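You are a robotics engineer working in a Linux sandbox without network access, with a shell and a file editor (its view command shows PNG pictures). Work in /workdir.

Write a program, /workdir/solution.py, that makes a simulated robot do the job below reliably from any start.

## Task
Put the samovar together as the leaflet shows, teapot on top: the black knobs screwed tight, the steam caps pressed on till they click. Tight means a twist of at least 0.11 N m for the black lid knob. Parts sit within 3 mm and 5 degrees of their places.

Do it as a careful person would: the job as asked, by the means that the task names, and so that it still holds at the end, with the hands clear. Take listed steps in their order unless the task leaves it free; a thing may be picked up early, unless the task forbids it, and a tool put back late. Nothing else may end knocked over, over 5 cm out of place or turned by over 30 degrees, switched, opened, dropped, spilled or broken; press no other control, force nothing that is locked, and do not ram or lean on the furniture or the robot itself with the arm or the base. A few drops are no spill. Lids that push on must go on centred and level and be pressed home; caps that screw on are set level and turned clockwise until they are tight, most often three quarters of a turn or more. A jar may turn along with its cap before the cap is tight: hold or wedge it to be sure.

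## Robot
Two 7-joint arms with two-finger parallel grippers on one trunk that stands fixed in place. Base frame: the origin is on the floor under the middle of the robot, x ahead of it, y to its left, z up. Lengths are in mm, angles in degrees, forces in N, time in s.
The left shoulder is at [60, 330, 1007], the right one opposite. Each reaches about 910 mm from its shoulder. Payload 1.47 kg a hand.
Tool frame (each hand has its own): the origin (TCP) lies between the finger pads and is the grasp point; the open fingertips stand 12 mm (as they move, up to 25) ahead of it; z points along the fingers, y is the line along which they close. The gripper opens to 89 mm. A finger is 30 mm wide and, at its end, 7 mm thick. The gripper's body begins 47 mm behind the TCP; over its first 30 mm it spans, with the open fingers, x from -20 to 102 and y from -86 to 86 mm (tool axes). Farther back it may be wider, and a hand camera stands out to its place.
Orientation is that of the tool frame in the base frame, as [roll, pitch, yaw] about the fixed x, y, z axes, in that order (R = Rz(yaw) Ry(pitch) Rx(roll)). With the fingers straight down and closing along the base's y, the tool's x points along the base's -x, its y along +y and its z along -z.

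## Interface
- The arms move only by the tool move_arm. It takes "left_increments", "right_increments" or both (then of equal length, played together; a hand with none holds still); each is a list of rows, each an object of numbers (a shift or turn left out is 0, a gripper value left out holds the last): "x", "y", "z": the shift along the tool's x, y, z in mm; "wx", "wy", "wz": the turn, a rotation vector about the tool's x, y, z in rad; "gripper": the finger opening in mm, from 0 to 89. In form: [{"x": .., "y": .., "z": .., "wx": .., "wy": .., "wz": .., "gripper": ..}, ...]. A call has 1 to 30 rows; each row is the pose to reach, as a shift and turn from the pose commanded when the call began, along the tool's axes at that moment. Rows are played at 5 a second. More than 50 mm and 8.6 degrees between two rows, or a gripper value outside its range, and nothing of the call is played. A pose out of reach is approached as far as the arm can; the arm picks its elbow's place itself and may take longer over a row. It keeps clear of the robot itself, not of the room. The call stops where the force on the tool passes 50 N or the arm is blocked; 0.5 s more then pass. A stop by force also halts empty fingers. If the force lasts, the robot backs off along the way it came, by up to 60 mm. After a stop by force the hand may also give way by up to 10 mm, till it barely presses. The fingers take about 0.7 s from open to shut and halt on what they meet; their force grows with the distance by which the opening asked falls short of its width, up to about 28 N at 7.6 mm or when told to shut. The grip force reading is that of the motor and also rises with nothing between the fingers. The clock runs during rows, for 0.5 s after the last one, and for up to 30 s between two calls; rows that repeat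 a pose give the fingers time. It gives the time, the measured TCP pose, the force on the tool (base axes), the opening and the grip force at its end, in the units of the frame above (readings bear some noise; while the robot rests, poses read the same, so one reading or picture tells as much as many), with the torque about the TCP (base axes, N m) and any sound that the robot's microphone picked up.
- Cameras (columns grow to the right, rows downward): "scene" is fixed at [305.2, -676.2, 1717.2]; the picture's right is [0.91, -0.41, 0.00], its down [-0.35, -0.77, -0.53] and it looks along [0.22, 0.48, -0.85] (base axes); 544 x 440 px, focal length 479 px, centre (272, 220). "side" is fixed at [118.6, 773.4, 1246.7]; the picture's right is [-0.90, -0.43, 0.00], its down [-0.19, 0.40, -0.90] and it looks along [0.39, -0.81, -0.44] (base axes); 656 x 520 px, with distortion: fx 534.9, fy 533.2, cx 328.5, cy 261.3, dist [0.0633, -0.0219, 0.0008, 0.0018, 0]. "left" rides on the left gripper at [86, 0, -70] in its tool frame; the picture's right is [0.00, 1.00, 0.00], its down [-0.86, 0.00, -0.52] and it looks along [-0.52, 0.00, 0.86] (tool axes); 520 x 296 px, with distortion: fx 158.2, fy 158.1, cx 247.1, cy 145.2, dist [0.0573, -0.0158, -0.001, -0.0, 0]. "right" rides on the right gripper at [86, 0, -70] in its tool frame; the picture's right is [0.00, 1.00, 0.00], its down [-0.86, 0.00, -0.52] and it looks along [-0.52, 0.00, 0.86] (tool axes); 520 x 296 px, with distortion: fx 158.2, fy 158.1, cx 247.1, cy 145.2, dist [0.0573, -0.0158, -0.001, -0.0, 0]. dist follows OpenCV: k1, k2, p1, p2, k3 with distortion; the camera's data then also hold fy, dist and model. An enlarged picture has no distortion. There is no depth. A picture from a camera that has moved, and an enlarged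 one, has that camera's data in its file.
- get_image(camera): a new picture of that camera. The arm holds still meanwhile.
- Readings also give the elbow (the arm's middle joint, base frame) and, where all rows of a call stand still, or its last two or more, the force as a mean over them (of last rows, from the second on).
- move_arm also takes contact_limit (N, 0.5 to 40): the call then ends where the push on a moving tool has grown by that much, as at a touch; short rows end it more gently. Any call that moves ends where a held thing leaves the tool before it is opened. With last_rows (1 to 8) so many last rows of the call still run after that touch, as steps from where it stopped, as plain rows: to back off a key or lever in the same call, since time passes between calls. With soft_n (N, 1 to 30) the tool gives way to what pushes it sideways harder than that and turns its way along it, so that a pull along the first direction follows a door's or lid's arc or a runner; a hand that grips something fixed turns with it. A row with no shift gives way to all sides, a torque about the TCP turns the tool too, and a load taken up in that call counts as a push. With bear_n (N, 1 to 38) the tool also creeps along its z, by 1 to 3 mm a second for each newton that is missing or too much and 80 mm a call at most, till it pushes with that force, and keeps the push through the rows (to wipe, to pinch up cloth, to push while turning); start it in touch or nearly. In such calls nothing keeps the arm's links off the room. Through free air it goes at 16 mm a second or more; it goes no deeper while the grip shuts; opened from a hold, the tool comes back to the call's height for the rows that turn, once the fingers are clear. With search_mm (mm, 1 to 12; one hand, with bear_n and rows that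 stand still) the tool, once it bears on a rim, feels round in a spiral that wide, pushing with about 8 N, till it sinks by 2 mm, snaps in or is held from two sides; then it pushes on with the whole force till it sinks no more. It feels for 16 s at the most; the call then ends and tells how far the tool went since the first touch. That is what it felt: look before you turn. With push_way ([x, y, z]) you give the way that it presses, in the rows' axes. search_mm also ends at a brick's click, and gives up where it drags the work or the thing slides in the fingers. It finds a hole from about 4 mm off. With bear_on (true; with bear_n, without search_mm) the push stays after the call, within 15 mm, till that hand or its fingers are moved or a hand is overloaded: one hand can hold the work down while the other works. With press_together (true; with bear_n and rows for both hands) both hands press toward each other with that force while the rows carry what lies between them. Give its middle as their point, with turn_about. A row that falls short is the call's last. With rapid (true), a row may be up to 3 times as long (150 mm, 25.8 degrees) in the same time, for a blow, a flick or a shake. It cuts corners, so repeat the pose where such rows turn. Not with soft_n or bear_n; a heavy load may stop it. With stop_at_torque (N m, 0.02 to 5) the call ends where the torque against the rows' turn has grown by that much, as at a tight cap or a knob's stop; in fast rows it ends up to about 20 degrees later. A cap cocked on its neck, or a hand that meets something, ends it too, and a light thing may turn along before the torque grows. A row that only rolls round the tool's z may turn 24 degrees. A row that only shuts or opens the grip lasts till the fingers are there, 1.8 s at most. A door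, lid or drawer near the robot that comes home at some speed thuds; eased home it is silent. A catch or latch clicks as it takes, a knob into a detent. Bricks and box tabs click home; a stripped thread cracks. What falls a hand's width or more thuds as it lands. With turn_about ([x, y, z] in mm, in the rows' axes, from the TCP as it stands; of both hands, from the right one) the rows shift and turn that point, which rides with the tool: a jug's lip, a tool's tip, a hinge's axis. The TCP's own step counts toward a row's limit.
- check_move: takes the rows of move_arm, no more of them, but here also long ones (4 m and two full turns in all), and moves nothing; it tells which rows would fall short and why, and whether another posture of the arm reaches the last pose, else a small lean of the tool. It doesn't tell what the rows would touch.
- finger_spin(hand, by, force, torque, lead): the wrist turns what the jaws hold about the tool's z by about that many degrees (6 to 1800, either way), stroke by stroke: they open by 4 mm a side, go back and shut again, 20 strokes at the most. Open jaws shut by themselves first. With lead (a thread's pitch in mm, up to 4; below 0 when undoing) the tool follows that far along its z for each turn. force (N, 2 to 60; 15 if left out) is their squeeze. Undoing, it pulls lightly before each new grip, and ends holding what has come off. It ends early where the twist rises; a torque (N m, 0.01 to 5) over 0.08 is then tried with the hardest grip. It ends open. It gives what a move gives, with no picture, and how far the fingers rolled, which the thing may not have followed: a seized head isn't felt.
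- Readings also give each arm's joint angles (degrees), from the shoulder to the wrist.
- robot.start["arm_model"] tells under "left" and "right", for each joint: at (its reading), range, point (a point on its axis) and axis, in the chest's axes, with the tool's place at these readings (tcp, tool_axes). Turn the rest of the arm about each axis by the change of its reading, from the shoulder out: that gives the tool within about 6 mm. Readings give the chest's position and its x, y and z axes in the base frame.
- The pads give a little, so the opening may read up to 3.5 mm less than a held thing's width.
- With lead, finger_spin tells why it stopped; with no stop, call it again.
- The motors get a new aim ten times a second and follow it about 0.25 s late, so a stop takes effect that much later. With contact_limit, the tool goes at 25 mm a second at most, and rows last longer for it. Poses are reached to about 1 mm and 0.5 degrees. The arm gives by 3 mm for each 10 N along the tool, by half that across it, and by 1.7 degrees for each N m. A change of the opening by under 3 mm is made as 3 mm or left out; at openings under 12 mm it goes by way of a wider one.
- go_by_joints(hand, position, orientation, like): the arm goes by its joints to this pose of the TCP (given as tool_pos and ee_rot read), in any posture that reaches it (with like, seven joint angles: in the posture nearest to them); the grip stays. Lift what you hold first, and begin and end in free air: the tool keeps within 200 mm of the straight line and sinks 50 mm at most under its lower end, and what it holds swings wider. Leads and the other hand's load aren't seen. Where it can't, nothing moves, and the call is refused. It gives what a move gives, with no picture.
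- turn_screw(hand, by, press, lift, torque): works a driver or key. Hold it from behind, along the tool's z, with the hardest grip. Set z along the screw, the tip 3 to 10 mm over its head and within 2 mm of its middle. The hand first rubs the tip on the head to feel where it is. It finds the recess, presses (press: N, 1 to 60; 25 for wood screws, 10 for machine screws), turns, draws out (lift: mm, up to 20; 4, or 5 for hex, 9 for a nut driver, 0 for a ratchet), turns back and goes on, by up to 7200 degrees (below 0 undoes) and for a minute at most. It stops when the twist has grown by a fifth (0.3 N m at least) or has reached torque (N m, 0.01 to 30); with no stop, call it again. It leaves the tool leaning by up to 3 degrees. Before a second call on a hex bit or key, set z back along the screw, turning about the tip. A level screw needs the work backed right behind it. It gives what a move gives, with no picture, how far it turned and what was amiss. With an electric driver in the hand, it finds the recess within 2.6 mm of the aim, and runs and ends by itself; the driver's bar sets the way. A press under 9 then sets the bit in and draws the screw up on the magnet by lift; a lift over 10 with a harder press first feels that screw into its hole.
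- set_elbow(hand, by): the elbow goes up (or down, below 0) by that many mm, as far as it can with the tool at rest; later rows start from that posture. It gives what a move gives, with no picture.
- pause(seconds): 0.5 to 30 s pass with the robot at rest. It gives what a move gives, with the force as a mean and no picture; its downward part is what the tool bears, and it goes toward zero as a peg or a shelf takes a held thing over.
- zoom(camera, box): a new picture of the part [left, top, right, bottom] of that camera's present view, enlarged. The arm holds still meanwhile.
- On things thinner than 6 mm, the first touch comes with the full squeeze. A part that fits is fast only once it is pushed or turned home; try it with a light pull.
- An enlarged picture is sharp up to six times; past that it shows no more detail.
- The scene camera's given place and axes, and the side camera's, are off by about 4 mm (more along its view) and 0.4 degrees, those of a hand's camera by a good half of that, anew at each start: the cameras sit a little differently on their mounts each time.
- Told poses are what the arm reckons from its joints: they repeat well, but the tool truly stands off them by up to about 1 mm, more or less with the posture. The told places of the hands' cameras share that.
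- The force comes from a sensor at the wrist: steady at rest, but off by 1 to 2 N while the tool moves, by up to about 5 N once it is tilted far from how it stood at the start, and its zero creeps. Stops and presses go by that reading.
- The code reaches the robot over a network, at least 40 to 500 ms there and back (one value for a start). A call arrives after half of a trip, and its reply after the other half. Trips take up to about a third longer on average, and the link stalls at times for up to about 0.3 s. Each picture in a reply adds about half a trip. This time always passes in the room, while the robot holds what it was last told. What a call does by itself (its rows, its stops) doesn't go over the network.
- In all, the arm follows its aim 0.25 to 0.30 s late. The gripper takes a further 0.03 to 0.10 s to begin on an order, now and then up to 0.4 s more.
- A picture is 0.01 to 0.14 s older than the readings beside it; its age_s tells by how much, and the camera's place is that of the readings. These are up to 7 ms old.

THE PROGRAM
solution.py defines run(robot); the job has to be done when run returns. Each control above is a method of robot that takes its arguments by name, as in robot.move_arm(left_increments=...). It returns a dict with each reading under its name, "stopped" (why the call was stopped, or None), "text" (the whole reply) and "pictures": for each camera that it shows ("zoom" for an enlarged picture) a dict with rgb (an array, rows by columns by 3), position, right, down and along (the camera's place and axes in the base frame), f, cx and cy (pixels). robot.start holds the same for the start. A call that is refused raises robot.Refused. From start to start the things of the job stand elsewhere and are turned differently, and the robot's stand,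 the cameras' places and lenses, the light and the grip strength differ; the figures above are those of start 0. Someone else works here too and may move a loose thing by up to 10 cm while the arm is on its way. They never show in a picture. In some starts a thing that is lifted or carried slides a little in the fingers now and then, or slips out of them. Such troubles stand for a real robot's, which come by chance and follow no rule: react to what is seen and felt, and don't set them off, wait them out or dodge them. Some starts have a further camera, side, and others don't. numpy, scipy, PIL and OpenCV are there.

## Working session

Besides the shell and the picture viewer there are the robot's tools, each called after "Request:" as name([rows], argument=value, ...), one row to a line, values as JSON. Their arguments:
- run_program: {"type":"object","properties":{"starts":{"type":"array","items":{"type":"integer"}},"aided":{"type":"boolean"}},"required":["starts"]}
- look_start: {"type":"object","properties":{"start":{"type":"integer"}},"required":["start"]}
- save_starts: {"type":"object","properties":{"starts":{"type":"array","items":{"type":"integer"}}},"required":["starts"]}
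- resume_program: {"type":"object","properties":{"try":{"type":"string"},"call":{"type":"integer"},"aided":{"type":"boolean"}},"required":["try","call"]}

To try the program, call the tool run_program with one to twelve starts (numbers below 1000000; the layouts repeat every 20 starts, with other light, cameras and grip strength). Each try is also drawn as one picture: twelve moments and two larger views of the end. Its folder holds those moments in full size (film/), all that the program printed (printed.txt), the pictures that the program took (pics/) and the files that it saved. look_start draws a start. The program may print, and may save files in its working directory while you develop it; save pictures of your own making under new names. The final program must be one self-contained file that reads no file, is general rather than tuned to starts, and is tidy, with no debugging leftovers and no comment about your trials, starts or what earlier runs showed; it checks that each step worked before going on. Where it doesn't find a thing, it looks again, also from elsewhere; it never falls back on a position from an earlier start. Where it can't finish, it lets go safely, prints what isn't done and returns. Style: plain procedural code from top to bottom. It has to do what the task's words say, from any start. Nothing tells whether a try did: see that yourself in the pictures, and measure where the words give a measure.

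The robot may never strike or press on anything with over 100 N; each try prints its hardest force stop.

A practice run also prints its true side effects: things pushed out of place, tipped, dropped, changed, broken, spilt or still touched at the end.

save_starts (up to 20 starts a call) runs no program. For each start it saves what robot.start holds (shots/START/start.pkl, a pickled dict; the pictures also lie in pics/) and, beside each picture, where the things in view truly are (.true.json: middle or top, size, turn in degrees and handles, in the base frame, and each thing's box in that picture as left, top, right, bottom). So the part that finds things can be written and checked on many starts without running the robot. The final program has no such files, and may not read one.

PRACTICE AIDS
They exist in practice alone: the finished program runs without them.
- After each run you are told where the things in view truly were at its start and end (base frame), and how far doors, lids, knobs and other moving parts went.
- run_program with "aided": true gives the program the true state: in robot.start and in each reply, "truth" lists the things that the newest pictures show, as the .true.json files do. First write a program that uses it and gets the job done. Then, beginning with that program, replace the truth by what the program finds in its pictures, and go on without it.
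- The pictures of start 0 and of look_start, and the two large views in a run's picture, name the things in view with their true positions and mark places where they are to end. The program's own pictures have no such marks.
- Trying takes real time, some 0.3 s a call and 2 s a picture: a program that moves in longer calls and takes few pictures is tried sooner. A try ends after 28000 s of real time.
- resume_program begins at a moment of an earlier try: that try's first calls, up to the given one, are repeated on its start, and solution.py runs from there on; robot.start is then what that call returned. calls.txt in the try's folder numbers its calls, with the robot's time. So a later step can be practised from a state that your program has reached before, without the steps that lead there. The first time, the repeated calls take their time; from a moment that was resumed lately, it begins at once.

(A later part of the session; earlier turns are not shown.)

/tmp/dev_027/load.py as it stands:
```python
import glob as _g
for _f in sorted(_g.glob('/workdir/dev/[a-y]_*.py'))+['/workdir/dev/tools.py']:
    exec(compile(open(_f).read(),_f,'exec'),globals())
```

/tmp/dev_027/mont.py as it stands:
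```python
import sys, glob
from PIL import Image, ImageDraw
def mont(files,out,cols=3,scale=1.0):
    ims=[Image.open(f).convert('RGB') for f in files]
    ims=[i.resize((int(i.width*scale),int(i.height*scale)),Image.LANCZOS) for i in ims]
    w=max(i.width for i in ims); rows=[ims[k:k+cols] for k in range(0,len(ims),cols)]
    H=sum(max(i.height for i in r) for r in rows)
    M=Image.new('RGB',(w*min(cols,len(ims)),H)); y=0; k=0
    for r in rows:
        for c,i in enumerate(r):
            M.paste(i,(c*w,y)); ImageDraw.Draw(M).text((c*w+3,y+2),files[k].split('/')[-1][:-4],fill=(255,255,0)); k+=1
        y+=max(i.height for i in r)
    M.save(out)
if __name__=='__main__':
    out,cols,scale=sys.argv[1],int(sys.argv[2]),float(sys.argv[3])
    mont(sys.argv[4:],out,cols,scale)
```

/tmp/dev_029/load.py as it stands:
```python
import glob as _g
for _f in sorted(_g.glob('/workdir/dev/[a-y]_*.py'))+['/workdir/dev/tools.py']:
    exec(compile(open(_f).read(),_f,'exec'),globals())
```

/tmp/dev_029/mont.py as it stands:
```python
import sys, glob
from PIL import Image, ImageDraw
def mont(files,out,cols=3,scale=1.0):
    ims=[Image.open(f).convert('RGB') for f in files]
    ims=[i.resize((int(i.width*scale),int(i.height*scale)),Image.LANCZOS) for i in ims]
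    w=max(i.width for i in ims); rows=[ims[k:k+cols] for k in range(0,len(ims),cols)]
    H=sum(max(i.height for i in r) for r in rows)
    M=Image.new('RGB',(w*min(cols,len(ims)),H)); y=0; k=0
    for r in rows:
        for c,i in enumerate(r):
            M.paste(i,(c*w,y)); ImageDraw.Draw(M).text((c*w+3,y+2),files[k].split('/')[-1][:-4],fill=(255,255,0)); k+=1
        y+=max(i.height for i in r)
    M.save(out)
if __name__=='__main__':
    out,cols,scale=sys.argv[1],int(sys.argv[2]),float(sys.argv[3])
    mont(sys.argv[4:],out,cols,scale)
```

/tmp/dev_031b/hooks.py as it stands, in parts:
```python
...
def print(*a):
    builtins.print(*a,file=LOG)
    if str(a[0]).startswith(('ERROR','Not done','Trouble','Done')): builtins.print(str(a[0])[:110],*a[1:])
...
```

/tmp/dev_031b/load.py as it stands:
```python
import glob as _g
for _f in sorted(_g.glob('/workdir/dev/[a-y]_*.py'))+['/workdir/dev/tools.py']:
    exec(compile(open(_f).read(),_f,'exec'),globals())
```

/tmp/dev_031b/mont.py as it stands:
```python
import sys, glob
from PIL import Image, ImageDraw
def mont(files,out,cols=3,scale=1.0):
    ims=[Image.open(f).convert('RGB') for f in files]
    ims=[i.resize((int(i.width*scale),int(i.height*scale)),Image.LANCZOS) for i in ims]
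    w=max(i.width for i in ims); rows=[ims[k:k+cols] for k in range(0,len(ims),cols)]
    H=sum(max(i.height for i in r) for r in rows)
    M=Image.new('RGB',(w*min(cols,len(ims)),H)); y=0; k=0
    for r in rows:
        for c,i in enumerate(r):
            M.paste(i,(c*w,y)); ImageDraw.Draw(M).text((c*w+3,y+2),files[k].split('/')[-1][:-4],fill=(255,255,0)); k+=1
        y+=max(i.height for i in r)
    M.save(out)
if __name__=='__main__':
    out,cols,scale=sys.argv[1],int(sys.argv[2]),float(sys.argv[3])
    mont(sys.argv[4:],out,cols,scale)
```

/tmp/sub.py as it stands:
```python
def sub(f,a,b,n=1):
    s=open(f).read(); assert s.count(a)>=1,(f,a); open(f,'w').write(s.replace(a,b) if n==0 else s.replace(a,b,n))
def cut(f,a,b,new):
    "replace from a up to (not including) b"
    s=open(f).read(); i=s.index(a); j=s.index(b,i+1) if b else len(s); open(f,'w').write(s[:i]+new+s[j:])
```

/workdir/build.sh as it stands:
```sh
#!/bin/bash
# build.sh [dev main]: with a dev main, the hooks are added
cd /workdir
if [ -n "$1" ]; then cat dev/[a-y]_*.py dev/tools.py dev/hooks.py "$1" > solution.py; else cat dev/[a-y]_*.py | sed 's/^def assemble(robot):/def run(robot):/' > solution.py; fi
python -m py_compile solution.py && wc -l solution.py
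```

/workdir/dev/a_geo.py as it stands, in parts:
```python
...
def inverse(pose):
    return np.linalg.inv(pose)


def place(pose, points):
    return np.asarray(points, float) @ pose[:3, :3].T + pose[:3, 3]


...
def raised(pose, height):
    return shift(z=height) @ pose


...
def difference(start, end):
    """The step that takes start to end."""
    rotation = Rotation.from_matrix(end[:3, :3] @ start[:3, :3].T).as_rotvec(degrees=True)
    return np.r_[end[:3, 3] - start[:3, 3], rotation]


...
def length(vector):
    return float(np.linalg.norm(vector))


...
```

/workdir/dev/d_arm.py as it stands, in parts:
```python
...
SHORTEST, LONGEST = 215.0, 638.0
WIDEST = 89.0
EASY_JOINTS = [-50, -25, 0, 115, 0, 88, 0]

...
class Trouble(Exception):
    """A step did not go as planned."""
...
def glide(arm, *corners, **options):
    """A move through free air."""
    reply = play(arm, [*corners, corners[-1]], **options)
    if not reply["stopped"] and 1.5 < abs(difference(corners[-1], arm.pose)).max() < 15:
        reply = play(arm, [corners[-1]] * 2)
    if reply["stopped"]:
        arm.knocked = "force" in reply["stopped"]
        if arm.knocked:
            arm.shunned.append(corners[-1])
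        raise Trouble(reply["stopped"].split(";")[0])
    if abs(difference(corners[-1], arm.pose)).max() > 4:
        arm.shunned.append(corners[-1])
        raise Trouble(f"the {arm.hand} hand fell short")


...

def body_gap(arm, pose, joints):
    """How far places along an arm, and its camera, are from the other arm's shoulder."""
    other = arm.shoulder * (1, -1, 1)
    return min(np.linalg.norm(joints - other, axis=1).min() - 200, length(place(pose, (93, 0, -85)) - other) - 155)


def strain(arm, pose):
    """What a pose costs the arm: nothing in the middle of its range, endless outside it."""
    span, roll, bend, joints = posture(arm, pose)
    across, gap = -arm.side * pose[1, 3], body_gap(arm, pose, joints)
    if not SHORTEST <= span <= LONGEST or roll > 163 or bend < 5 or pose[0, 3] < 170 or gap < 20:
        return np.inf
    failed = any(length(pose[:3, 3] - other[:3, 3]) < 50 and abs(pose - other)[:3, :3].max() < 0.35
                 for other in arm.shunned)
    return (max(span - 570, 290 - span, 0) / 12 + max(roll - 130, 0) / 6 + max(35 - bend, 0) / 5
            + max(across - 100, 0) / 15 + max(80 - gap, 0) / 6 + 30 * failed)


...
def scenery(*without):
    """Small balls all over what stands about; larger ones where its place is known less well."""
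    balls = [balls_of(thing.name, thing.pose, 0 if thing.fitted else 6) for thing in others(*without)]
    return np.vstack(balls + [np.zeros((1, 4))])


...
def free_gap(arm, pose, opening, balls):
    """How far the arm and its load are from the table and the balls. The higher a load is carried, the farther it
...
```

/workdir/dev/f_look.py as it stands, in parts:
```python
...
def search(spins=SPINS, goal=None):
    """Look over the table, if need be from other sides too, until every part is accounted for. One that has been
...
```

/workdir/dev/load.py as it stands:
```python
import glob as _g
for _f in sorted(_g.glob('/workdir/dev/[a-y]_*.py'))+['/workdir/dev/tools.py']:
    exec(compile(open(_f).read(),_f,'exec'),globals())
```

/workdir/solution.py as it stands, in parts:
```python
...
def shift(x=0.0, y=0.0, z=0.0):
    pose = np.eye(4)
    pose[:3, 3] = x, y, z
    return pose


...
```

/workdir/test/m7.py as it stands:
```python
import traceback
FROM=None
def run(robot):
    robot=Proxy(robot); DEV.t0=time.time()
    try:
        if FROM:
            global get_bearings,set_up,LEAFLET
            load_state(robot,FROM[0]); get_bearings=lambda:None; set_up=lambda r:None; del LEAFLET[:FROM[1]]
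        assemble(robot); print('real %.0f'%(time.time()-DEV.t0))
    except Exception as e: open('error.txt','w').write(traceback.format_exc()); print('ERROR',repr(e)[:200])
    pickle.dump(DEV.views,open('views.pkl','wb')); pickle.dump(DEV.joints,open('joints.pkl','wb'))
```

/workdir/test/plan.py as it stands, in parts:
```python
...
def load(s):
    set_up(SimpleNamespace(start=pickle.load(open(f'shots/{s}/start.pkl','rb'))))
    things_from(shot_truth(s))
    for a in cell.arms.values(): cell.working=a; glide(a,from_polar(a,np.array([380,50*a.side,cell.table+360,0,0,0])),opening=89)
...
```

View /workdir/runs/036_start117/film.png

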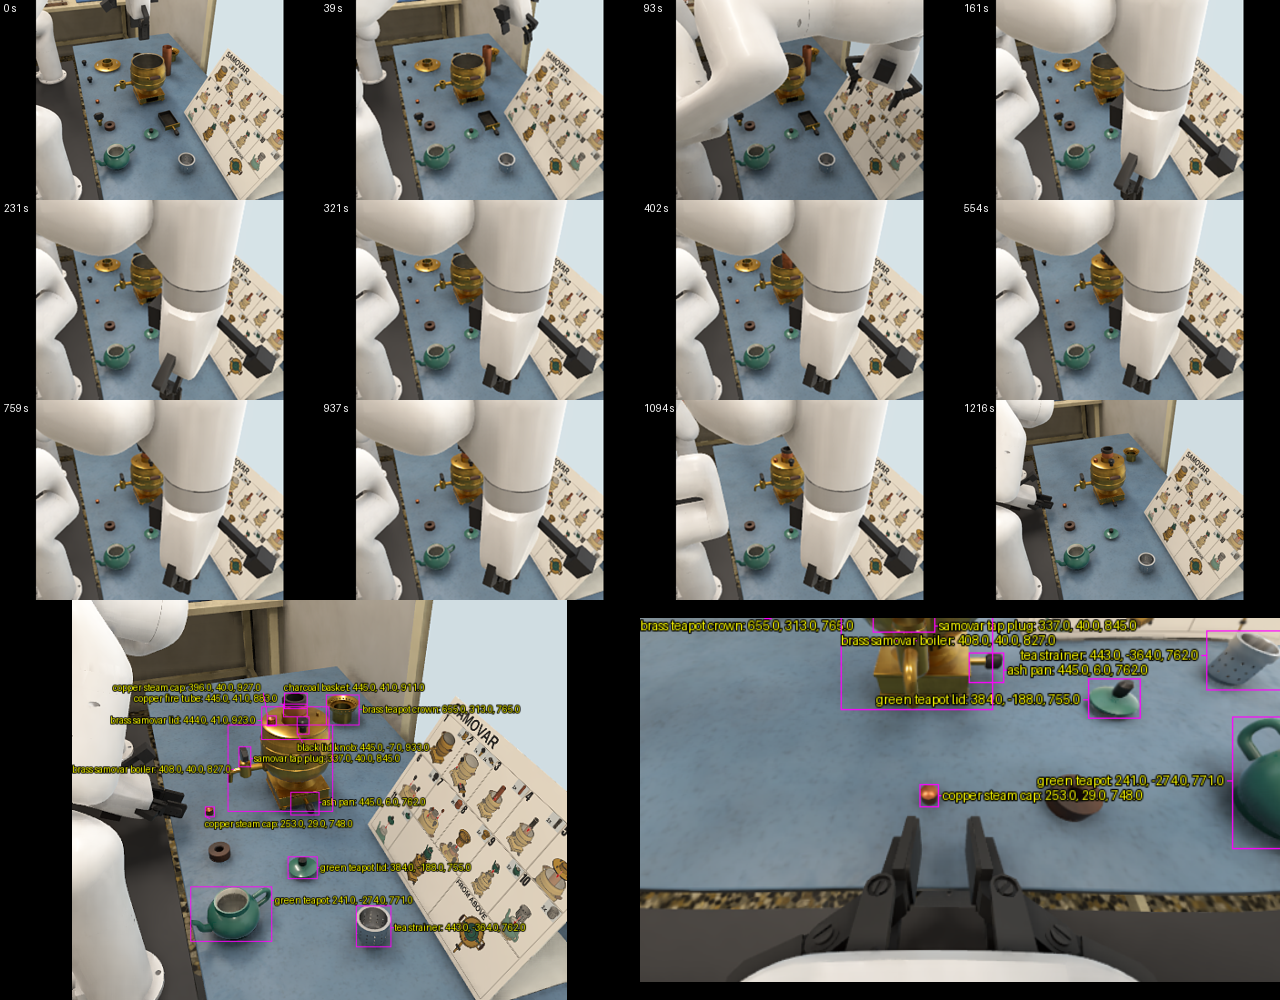

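```bash
cd /workdir; cp solution.py /tmp/final_036.py; cat > test/m12.py <<'EOF'
def run(robot):
    s=robot.start
    print({k:v for k,v in s.items() if k not in('pictures','text','arm_model')}); builtins.print(s['text'][:900])
    pose=shift(*s['right_tool_pos']); pose[:3,:3]=Rotation.from_euler('xyz',s['right_ee_rot'],degrees=True).as_matrix()
    for name,d in dict(up=(0,0,60),back=(-40,0,0),right=(0,-60,0),left=(0,60,0),fwd=(40,0,0),backtool=-40*pose[:3,2]).items():
        l=pose[:3,:3].T@np.array(d,float)
        r=robot.check_move(right_increments=[dict(x=l[0]*f,y=l[1]*f,z=l[2]*f) for f in (.25,.5,1)])
        builtins.print(name,r['text'][:400])
    r=robot.get_image(camera='scene')
    try: robot.get_image(camera='side')
    except Exception as e: pass
    robot.get_image(camera='left')
EOF
./build.sh test/m12.py
```

```text
2444 solution.py
```

Request:
resume_program(try="runs/036_start117", call=622)

```text
start 117: the program ran to its end; ended at 1202 s after 9 calls; force stops 0; side effects: none; picture: runs/037_start117/film.png
truly, at the start (base frame, mm): ash pan middle [469.0, -161.0, 749.0], turned -87.0 degrees; samovar tap plug middle [218.0, -75.0, 769.0], turned 2.0 degrees; copper fire tube middle [582.0, 186.0, 812.0], turned -58.0 degrees; charcoal basket middle [450.0, 215.0, 796.0], turned 176.0 degrees; brass samovar lid middle [324.0, 350.0, 755.0], turned 176.0 degrees; brass teapot crown middle [655.0, 313.0, 765.0], turned -84.0 degrees; green teapot middle [241.0, -274.0, 771.0], turned 16.0 degrees; tea strainer middle [443.0, -364.0, 762.0], turned 105.0 degrees; green teapot lid middle [384.0, -188.0, 755.0], turned -104.0 degrees; black lid knob middle [222.0, 231.0, 753.0], turned -155.0 degrees; black lid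 knob middle [215.0, 397.0, 753.0], turned 109.0 degrees; copper steam cap middle [520.0, 339.0, 748.0], turned -61.0 degrees; copper steam cap middle [230.0, 66.0, 748.0], turned -166.0 degrees; brass samovar boiler middle [408.0, 40.0, 827.0], turned -90.0 degrees; samovar leaflet middle [637.0, -324.0, 873.0], turned -91.0 degrees
truly, at the end (base frame, mm): ash pan middle [445.0, 6.0, 762.0], turned -90.0 degrees; samovar tap plug middle [337.0, 40.0, 845.0], turned -90.0 degrees; copper fire tube middle [445.0, 41.0, 883.0], turned -52.0 degrees; charcoal basket middle [445.0, 41.0, 911.0], turned 142.0 degrees; brass samovar lid middle [444.0, 41.0, 923.0], turned 91.0 degrees; brass teapot crown middle [655.0, 313.0, 765.0], turned -84.0 degrees; green teapot middle [241.0, -274.0, 771.0], turned 16.0 degrees; tea strainer middle [443.0, -364.0, 762.0], turned 105.0 degrees; green teapot lid middle [384.0, -188.0, 755.0], turned -104.0 degrees; black lid knob middle [445.0, -7.0, 933.0], turned 159.0 degrees; black lid knob middle [443.0, 89.0, 933.0], turned 179.0 degrees; copper steam cap middle [253.0, 29.0, 748.0], turned 128.0 degrees; copper steam cap middle [396.0, 40.0, 927.0], turned -9.0 degrees; brass samovar boiler middle [408.0, 40.0, 827.0], turned -90.0 degrees
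time_s: 1198.0
left_tool_pos: [304.9, 620.6, 1100.3]
left_ee_rot: [180.0, 0.0, 49.9]
left_contact_force: [-0.3, -0.1, 0.5]
left_torque: [-0.01, -0.06, -0.03]
left_opening: 88.9
left_grip_force: 0.0
left_joint angles: [-21.6, -20.7, -22.6, 113.9, -7.9, 85.3, 7.6]
left_elbow: [-0.9, 327.1, 1297.9]
right_tool_pos: [182.1, 15.4, 794.9]
right_ee_rot: [179.8, -60.4, 0.3]
right_contact_force: [2.1, 0.8, -1.1]
right_torque: [-0.09, 0.02, -0.08]
right_opening: 28.7
right_grip_force: 0.0
right_joint angles: [46.4, 28.1, 55.1, 142.7, -81.1, 85.8, 162.7]
right_elbow: [143.1, -181.1, 1250.9]
right hand out of reach, approached as far as the arm can: row 1 (row 1: the arm would meet the robot's body; short by 26.0 mm and 0.0 degrees)
right joints allow a turn about the tool's z of: [10.0, -160.0]
chest position: [0.2, -0.1, 1006.8]
chest axes: [[1.0, 0.0, 0.0], [0.0, 1.0, 0.0], [0.0, 0.0, 1.0]]
up every row is in reach
back right hand would fall short: row 1, 2, 3 (row 1: the arm would meet the robot's body; short by 10.0 mm and 0.0 degrees; no clear posture reaches the last pose from here; it does with the tool turned by [-7.0, 0.0, -13.0] degrees about the base axes)
right right hand would fall short: row 1, 2, 3 (row 1: the arm would meet the robot's body; short by 13.0 mm and 0.0 degrees; another posture of the arm reaches the last pose)
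left every row is in reach
fwd every row is in reach
backtool right hand would fall short: row 1, 2, 3 (row 1: the arm would meet the robot's body; short by 10.0 mm and 0.0 degrees; no clear posture reaches the last pose from here; it does with the tool turned by [-7.0, 0.0, -13.0] degrees about the base axes)
```

```bash
cd /workdir; ls runs/037_start117/pics; python dev/mont.py pics/m.png 3 1 runs/037_start117/pics/*.png; grep -n "def " dev/tools.py | head -40; cat /tmp/j.py | head -30
```

```text
684_scene.json
684_scene.png
685_side.json
685_side.png
686_left.json
686_left.png
5:def as_view(c):
7:def overlay(view,items,scale=2,label='',gamma=.7):
19:def sheet(ims,out='/workdir/pics/m.png',W=2000):
28:def rzmap(views,poses,solids,rr,zz,ppm=8,screens=()):
50:def truth_pose(t):
55:def shot_truth(s):
60:def things_from(truths):
66:def desc(T): return '[%.1f %.1f %.1f | az %.1f lean %.1f]'%(*T[:3,3],bearing(T[:3,0]),min(lean(T),180-lean(T)))
68:def over_table(p,m=0): return from_edge(p)>m
import pickle,sys
J=pickle.load(open(sys.argv[1]+'/joints.pkl','rb'))
for j in J:
    if int(sys.argv[2])<=j[0]<=int(sys.argv[3]): print(j[0],j[1],j[2],j[3],j[4],j[5],j[6])
```

View /workdir/pics/m.png

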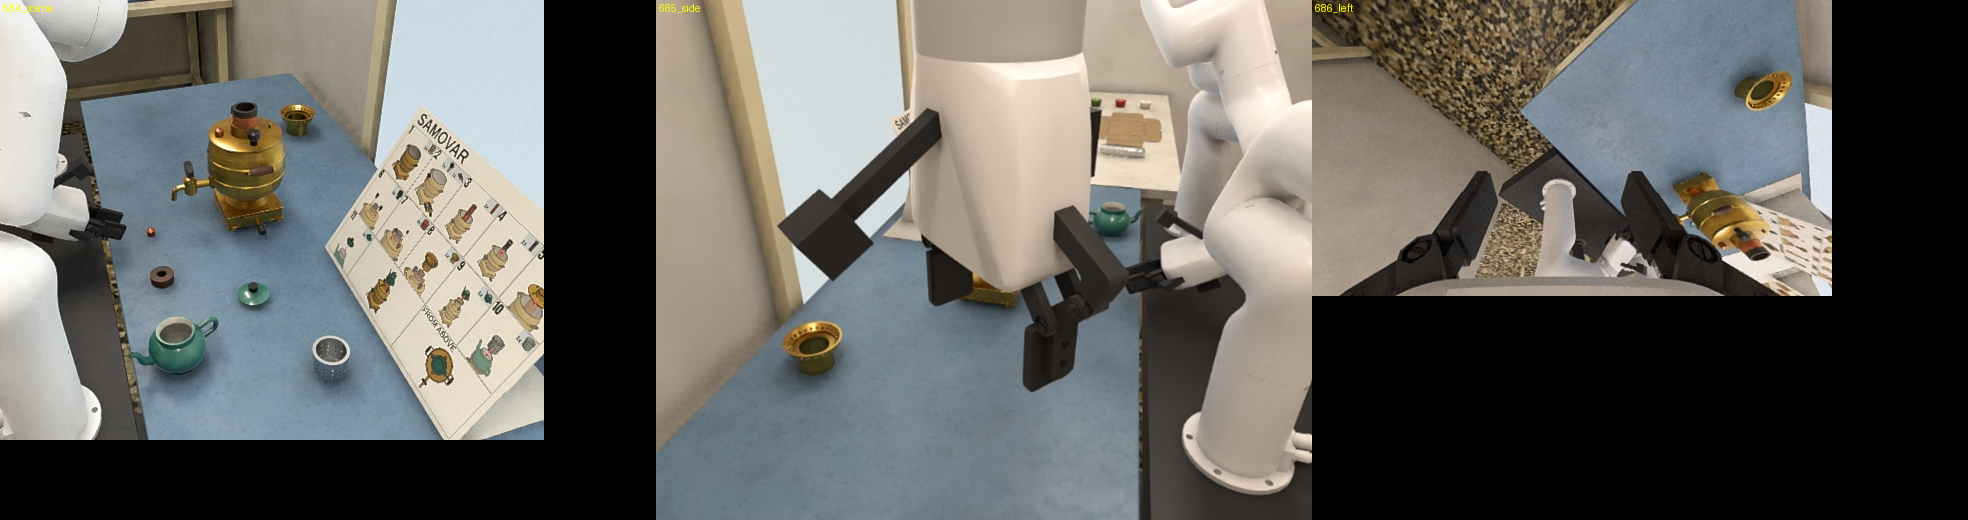

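```bash
cd /workdir; cat > test/m12.py <<'EOF'
import re
def run(robot):
    s=robot.start
    pose=shift(*s['right_tool_pos']); pose[:3,:3]=Rotation.from_euler('xyz',s['right_ee_rot'],degrees=True).as_matrix()
    def rows(ps):
        out=[]
        for p in ps:
            st=difference(np.eye(4),inverse(pose)@p); out.append(dict(zip(("x","y","z","wx","wy","wz"),np.r_[st[:3],np.radians(st[3:])].tolist())))
        return out
    for dz in (0,50,100,200,300):
        line=[]
        for dy in (-120,-80,-40,0,40,80,120):
            ps=[shift(120,0,dz)@pose,shift(120,dy,dz)@pose]+[shift(120-10*k,dy,dz)@pose for k in range(1,28)]
            t=robot.check_move(right_increments=rows(ps))['text']
            m=re.search(r'\(row (\d+): ([^;]*)',t)
            line.append('ok' if not m else '%d:%s'%(120-10*(int(m[1])-2),m[2][-12:]))
        builtins.print(dz,line)
    builtins.print(robot.check_move(right_increments=rows([shift(-30)@pose])).keys())
EOF
./build.sh test/m12.py
cat > /tmp/fk.py <<'EOF'
import pickle,numpy as np
from scipy.spatial.transform import Rotation as R
s=pickle.load(open('/workdir/shots/1000/start.pkl','rb')); m=s['arm_model']['right']
def fk(q):
    P=np.array(m['point'],float); A=np.array(m['axis'],float); t=np.array(m['tcp'],float); P=np.vstack([P,t])
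    for i in range(7):
        r=R.from_rotvec(A[i]*np.radians(q[i]-m['at'][i])); P[i+1:]=r.apply(P[i+1:]-P[i])+P[i]; A[i+1:]=r.apply(A[i+1:]) if i<6 else A[i+1:]
    return P+[0,0,1007]
if __name__=='__main__':
    print(m['range']); print(fk([46.4, 28.1, 55.1, 142.7, -81.1, 85.8, 162.7]).round())
EOF
python /tmp/fk.py
```

```text
2450 solution.py
[[-175.0, 175.0], [-116.0, 118.0], [-175.0, 175.0], [-3.0, 181.0], [-175.0, 175.0], [-95.0, 178.0], [-175.0, 175.0]]
[[  60. -330. 1007.]
 [  60. -330. 1007.]
 [ 155. -230. 1265.]
 [ 142. -181. 1251.]
 [   3.   -7.  980.]
 [   3.   -7.  980.]
 [  51.   15.  869.]
 [ 182.   16.  795.]]
```

Request:
resume_program(try="runs/036_start117", call=622)

```text
start 117: the program ran to its end; ended at 1212 s after 36 calls; force stops 0; side effects: none; picture: runs/038_start117/film.png
truly, at the start (base frame, mm): ash pan middle [469.0, -161.0, 749.0], turned -87.0 degrees; samovar tap plug middle [218.0, -75.0, 769.0], turned 2.0 degrees; copper fire tube middle [582.0, 186.0, 812.0], turned -58.0 degrees; charcoal basket middle [450.0, 215.0, 796.0], turned 176.0 degrees; brass samovar lid middle [324.0, 350.0, 755.0], turned 176.0 degrees; brass teapot crown middle [655.0, 313.0, 765.0], turned -84.0 degrees; green teapot middle [241.0, -274.0, 771.0], turned 16.0 degrees; tea strainer middle [443.0, -364.0, 762.0], turned 105.0 degrees; green teapot lid middle [384.0, -188.0, 755.0], turned -104.0 degrees; black lid knob middle [222.0, 231.0, 753.0], turned -155.0 degrees; black lid knob middle [215.0, 397.0, 753.0], turned 109.0 degrees; copper steam cap middle [520.0, 339.0, 748.0], turned -61.0 degrees; copper steam cap middle [230.0, 66.0, 748.0], turned -166.0 degrees; brass samovar boiler middle [408.0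, 40.0, 827.0], turned -90.0 degrees; samovar leaflet middle [637.0, -324.0, 873.0], turned -91.0 degrees
truly, at the end (base frame, mm): ash pan middle [445.0, 6.0, 762.0], turned -90.0 degrees; samovar tap plug middle [337.0, 40.0, 845.0], turned -90.0 degrees; copper fire tube middle [445.0, 41.0, 883.0], turned -52.0 degrees; charcoal basket middle [445.0, 41.0, 911.0], turned 142.0 degrees; brass samovar lid middle [444.0, 41.0, 923.0], turned 91.0 degrees; brass teapot crown middle [655.0, 313.0, 765.0], turned -84.0 degrees; green teapot middle [241.0, -274.0, 771.0], turned 16.0 degrees; tea strainer middle [443.0, -364.0, 762.0], turned 105.0 degrees; green teapot lid middle [384.0, -188.0, 755.0], turned -104.0 degrees; black lid knob middle [445.0, -7.0, 933.0], turned 159.0 degrees; black lid knob middle [443.0, 89.0, 933.0], turned 179.0 degrees; copper steam cap middle [253.0, 29.0, 748.0], turned 128.0 degrees; copper steam cap middle [396.0, 40.0, 927.0], turned -9.0 degrees; brass samovar boiler middle [408.0, 40.0, 827.0], turned -90.0 degrees
0 ['ok', "-70:robot's body", "-10:robot's body", "-10:robot's body", "-30:robot's body", "-60:robot's body", 'ok']
50 ['ok', "-80:robot's body", "-10:robot's body", "-10:robot's body", "-30:robot's body", "-50:robot's body", 'ok']
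100 ['ok', "-90:robot's body", "-10:robot's body", "-10:robot's body", "-20:robot's body", "-50:robot's body", 'ok']
200 ['ok', "-90:robot's body", "-10:robot's body", "-10:robot's body", "-10:robot's body", "-30:robot's body", '-30:he other arm']
300 ['ok', "-80:robot's body", "-10:robot's body", "0:robot's body", "-20:robot's body", "-30:robot's body", "-40:robot's body"]
dict_keys(['stopped', 'text', 'right hand would fall short', 'pictures'])
```

```bash
cd /workdir; python - <<'EOF'
exec(open('/tmp/sub.py').read())
cut('dev/d_arm.py','def body_gap','def strain','''def body_gap(arm, pose, joints):
    """How far places along an arm are from the trunk, and they and its camera from the other arm's shoulder."""
    other = arm.shoulder * (1, -1, 1)
    return min(np.linalg.norm(joints[:, :2] - TRUNK_AT, axis=1).min() - 110,
               np.linalg.norm(joints - other, axis=1).min() - 200, length(place(pose, (93, 0, -85)) - other) - 155)


''')
sub('dev/d_arm.py','''WIDEST = 89.0
''','''TRUNK_AT = (-90.0, 0.0)
WIDEST = 89.0
''')
sub('dev/d_arm.py','''        arm.shunned.append(corners[-1])
        raise Trouble(f"the {arm.hand} hand fell short")
''','''        arm.shunned.append(corners[-1])
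        higher = raised(arm.pose, 60)
        if not arm.way_out and free_gap(arm, higher, arm.opening, scenery(arm.load)) > 5:
            arm.way_out = [higher]
        raise Trouble(f"the {arm.hand} hand fell short")
''')
EOF
ls test; sed -n 1,60p test/plan.py; cat test/m9.py
```

```text
cal.py
cands.py
cstat.py
data.py
find.py
fk.py
flip.py
leaf.py
lidturn.py
lying.py
m1.py
m10.py
m11.py
m12.py
m2.py
m3.py
m4.py
m5.py
m6.py
m7.py
m8.py
m9.py
nearby.py
pan.py
plan.py
refine.py
right.py
sdata.py
see.py
see2.py
sfind.py
shares.py
spin.py
stud.py
table.py
table2.py
table3.py
table4.py
templates.py
"""plan.py layout... ; env SEED shuffles parts by up to 10 cm; plans and routes, no robot"""
import os
exec(open('dev/load.py').read())
LOW=[]
def glide(arm,*corners,opening=None,**o):
    if opening is not None: arm.opening=opening
    arm.pose=arm.aim=corners[-1]; arm.joints=np.zeros(7); arm.joints[6]=arm.side*to_polar(arm,arm.pose)[3]
def raise_elbow(arm): pass
HIGH=[]
_fr=free_route
def free_route(arm,goal,opening):
    t=time.time(); r=_fr(arm,goal,opening); b=scenery(arm.load); g=min(free_gap(arm,p,opening,b) for p in r[:-1] or r)
    if arm.load and os.environ.get('V'): print('   ',arm.load.name,len(r),'gap %.0f'%g,' '.join('%d/%d'%(place(p@arm.hold,CLOUDS[arm.load.name])[:,2].min()-cell.table,from_edge(p[:3,3])) for p in r[::2]))
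    LOW.append((g,time.time()-t)); return r
def act(m):
    arm,th,grip=m.arm,m.thing,m.grip; th.pose=m.start; arm.grip=grip
    travel(arm,th.pose@grip.over,grip.wide)
    arm.load,arm.hold=th,inverse(grip.pose); glide(arm,th.pose@grip.away,opening=grip.width)
    if m.goal.host: travel(arm,peeking(m.goal,drawn_out(m.goal,m.end,m.goal.entry+15)@grip.pose))
    else: travel(arm,raised(m.end,LIFT)@grip.pose)
    th.pose=m.end; arm.load=None
    glide(arm,backed(m.end@grip.pose,length(grip.near[:3,3]-grip.pose[:3,3])+25),opening=grip.slack)
def shuffle(rng,things):
    for th in things:
        for _ in range(50):
            a=rng.uniform(0,6.28); r=rng.uniform(40,100); p=shift(r*np.cos(a),r*np.sin(a))@th.pose
            c=place(p,CLOUDS[th.name])
            if cKDTree(scenery(th)[:,:2]).query(c[:,:2])[0].min()>12 and over_table(p[:3,3],50) and p[0,3]<cell.top[1,0]-90: th.pose=p; break
def load(s):
    set_up(SimpleNamespace(start=pickle.load(open(f'shots/{s}/start.pkl','rb'))))
    things_from(shot_truth(s))
    for a in cell.arms.values(): cell.working=a; glide(a,from_polar(a,np.array([380,50*a.side,cell.table+360,0,0,0])),opening=89)
if __name__=='__main__':
  for s in map(int,sys.argv[1:]):
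    load(s); out=[]; t0=time.time(); LOW.clear()
    if os.environ.get('SEED'): shuffle(np.random.default_rng(s+100*int(os.environ['SEED'])),[t for t in cell.things if t.name in PARTS])
    for task in LEAFLET[:int(os.environ.get("N",13))]:
        c=[t for t in cell.things if t.name==task.name and not t.fitted]
        goal=goal_of(task)
        if c:
            th=c[0]
            for k in range(6):
                try: p=next_move(th,goal)
                except Trouble: out.append(task.name+':NONE'); break
                if p.goal is not goal: out.append(f"{p.thing.name}:{p.arm.hand[0]}{np.degrees(np.arcsin(p.grip.pose[2,0])):.0f}"+'->%d,%d'%tuple(p.end[:2,3]-cell.boiler.pose[:2,3]))
                try: act(p)
                except Trouble as e:
                    out.append(f'{p.thing.name}:ROUTE'+('+' if p.arm.load else '')); p.arm.load=None; p.thing.pose=p.start
                    glide(p.arm,from_polar(p.arm,np.array([380,50*p.arm.side,cell.table+360,0,0,0])))
                    if sum('ROUTE' in o for o in out)>1: break
                    continue
                if p.goal is goal: break
            else: out.append(task.name+':LOOP')
        else: th=SimpleNamespace(name=task.name); cell.things.append(th); out.append(task.name+':unseen')
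        th.pose=goal.pose; th.fitted=True
    print(s,cell.boiler.pose[:2,3].round(),' '.join(out),'| gap %.0f slowest %.0fs all %.0fs'%(min(g for g,t in LOW),max(t for g,t in LOW),time.time()-t0),flush=True)
# drop test: lets some parts go in mid-carry, to exercise the recovery
import traceback
_sh=slide_home
def slide_home(arm,goal,seat):
    if DEV.drops.get(goal.name):
        DEV.drops[goal.name]-=1
        route=free_route(arm,peeking(goal,drawn_out(goal,seat,goal.entry+15)@inverse(arm.hold)),arm.opening)
        ok=[i for i,p in enumerate(route) if length((p@arm.hold)[:2,3]-cell.boiler.pose[:2,3])>125] or [0]
        k=ok[int(DEV.rng.uniform(.3,1)*len(ok))]; arm.way_out=None
        if k>1: glide(arm,*route[:k-1])
        tip=lambda p: p@turn(y=DEV.tip)
        DEV.tip=DEV.rng.choice([-16,16]) if strain(arm,route[k]@turn(y=16))+strain(arm,route[k]@turn(y=-16))<60 and route[k][2,3]>cell.table+HEIGHTS[goal.name]+50 else 0
        glide(arm,tip(route[k])); print('  DROP',goal.name,desc(arm.pose@arm.hold))
        arm.load.missing,arm.load=True,None
        fingers(arm,89); fingers(arm,0)
        raise Trouble('test drop')
    return _sh(arm,goal,seat)
def run(robot):
    robot=Proxy(robot); DEV.t0=time.time()
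    DEV.rng=np.random.default_rng(int(robot.start['pictures']['left']['rgb'].sum()))
    names=['plug','tube','basket','knob','cap','crown','strainer','teapot lid','teapot','lid','pan']
    DEV.drops={str(n):1 for n in DEV.rng.choice(names,5,replace=False,p=np.array([3,2,2,3,3,3,3,3,2,1,1])/26)}; print('drops',DEV.drops)
    try:
        assemble(robot); print('real %.0f'%(time.time()-DEV.t0))
    except Exception as e: open('error.txt','w').write(traceback.format_exc()); print('ERROR',repr(e)[:200])
    pickle.dump(DEV.views,open('views.pkl','wb')); pickle.dump(DEV.joints,open('joints.pkl','wb'))
```

```bash
cd /workdir; export OMP_NUM_THREADS=1; (timeout 550 python test/plan.py $(seq 1000 1009) > /tmp/p1.txt 2>&1 & timeout 550 python test/plan.py $(seq 1010 1019) > /tmp/p2.txt 2>&1; wait); cat /tmp/p1.txt /tmp/p2.txt | cut -c1-200; sed -n 1,40p test/right.py
```

```text
1000 [645. -60.] pan:r-12->0,-168 | gap 10 slowest 1s all 29s
1001 [545. -60.] teapot:r0->-138,-313 pan:r-12->0,-168 | gap 10 slowest 1s all 38s
1002 [495.  40.] pan:r0->-80,-428 | gap 9 slowest 2s all 38s
1003 [495. -60.] pan:r12->0,-208 | gap 10 slowest 1s all 34s
1004 [545.  90.] pan:r-12->0,-168 | gap 10 slowest 1s all 33s
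1005 [545. -10.] strainer:r0->-103,-441 | gap 10 slowest 1s all 35s
1006 [545.  40.] pan:r-12->40,-148 | gap 10 slowest 1s all 31s
1007 [445. -10.] teapot lid:r-8->-88,-204 pan:r-12->0,-168 | gap 8 slowest 1s all 37s
1008 [545. -10.] strainer:r0->-63,-439 | gap 10 slowest 2s all 33s
1009 [ 595. -110.] teapot:r0->-136,-341 | gap 9 slowest 3s all 36s
1010 [495. -60.] pan:r-12->20,-168 | gap 10 slowest 2s all 38s
1011 [445. -60.] pan:r-12->0,-168 | gap 9 slowest 1s all 36s
1012 [445. -10.] pan:r-12->0,-168 | gap 9 slowest 2s all 36s
1013 [595.  40.] pan:r12->40,-208 | gap 10 slowest 2s all 32s
1014 [595. -60.] teapot lid:r0->-128,-196 pan:r24->20,-188 | gap 8 slowest 1s all 32s
1015 [495. -60.] pan:r-12->0,-168 | gap 10 slowest 1s all 33s
1016 [595. -60.] pan:r24->-220,-8 | gap 5 slowest 1s all 33s
1017 [445.  40.] pan:r-12->40,-148 | gap 9 slowest 1s all 33s
1018 [545.  90.] pan:r24->-220,-8 | gap 9 slowest 2s all 36s
1019 [545.  40.] teapot:r0->-143,-361 pan:r0->0,-168 | gap 9 slowest 2s all 42s
"""right.py part... : random fallen poses; plan righting offline"""
__name__='x'
exec(open('test/plan.py').read())
for name in sys.argv[1:]:
    R=rests(name); print(name,'rests',[int(lean(r)) for r in R],'tip',tipping_angle(name),flush=True)
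    for ri,rest in enumerate(R[1:]):
        if lean(rest)>140 and not os.environ.get('ALL'): continue
        out=[]; t0=time.time()
        for k in range(int(os.environ.get('K',8))):
            rng=np.random.default_rng(k+17*ri); load(int(rng.integers(20)))
            c=[t for t in cell.things if t.name==name]
            if not c: continue
            th=c[0]
            for task in LEAFLET:
                if task.name==name: break
                c=[t for t in cell.things if t.name==task.name and not t.fitted]
                o=c[0] if c else SimpleNamespace(name=task.name,missing=False,seated=False)
                o.pose=goal_of(task).pose; o.fitted=True
                if not c: cell.things.append(o)
            home=th.pose[:3,3]
            while True:
                spot=cell.boiler.pose[:3,3]+rng.uniform(0.2,1)*(home-cell.boiler.pose[:3,3])+np.r_[rng.normal(0,70,2),0]
                p=resting(name,shift(*spot)@turn(z=rng.uniform(0,360))@rest@shift(*-CLOUDS[name].mean(0)))
                if cKDTree(scenery(th)[:,:3]).query(place(p,CLOUDS[name]))[0].min()>5 and over_table(spot,30) and (spot[0]<cell.boiler.pose[0,3]+90 or spot[1]>cell.boiler.pose[1,3]-60): break
            th.pose=p; n=0; s=''
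            try:
                while lean(th.pose)>10 and n<4:
                    m=next_move(th,goal_of(task)); act(m); n+=1
                    if m.thing is not th: s+='a'; continue
                    L=lean(m.end); s+='%d,'%L
                    if os.environ.get('V'): print('     ',m.arm.hand,desc(m.start),desc(m.end),desc(m.start@m.grip.pose),bearing(m.end[:3,2])-bearing(m.end[:3,3]-m.arm.shoulder))
                    best=R[0] if L<tipping_angle(name) else min(R[1:],key=lambda r:abs(lean(r)-L))
                    th.pose=resting(name,shift(*m.end[:3,3])@turn(z=bearing(m.end[:3,2]))@best) if lean(best)>5 else resting(name,shift(*m.end[:3,3]))
                out.append(s[:-1] if lean(th.pose)<10 else s+'LOOP')
            except Trouble as e: out.append(s+('ROUTE' if 'way' in str(e) else 'NONE')+'(%d,%d)'%tuple(p[:2,3]-cell.boiler.pose[:2,3]))
        print('  ',int(lean(rest)),' '.join(out),'%.0fs'%(time.time()-t0),flush=True)
```

```bash
cd /workdir; ./build.sh test/m7.py
```

```text
2448 solution.py
```

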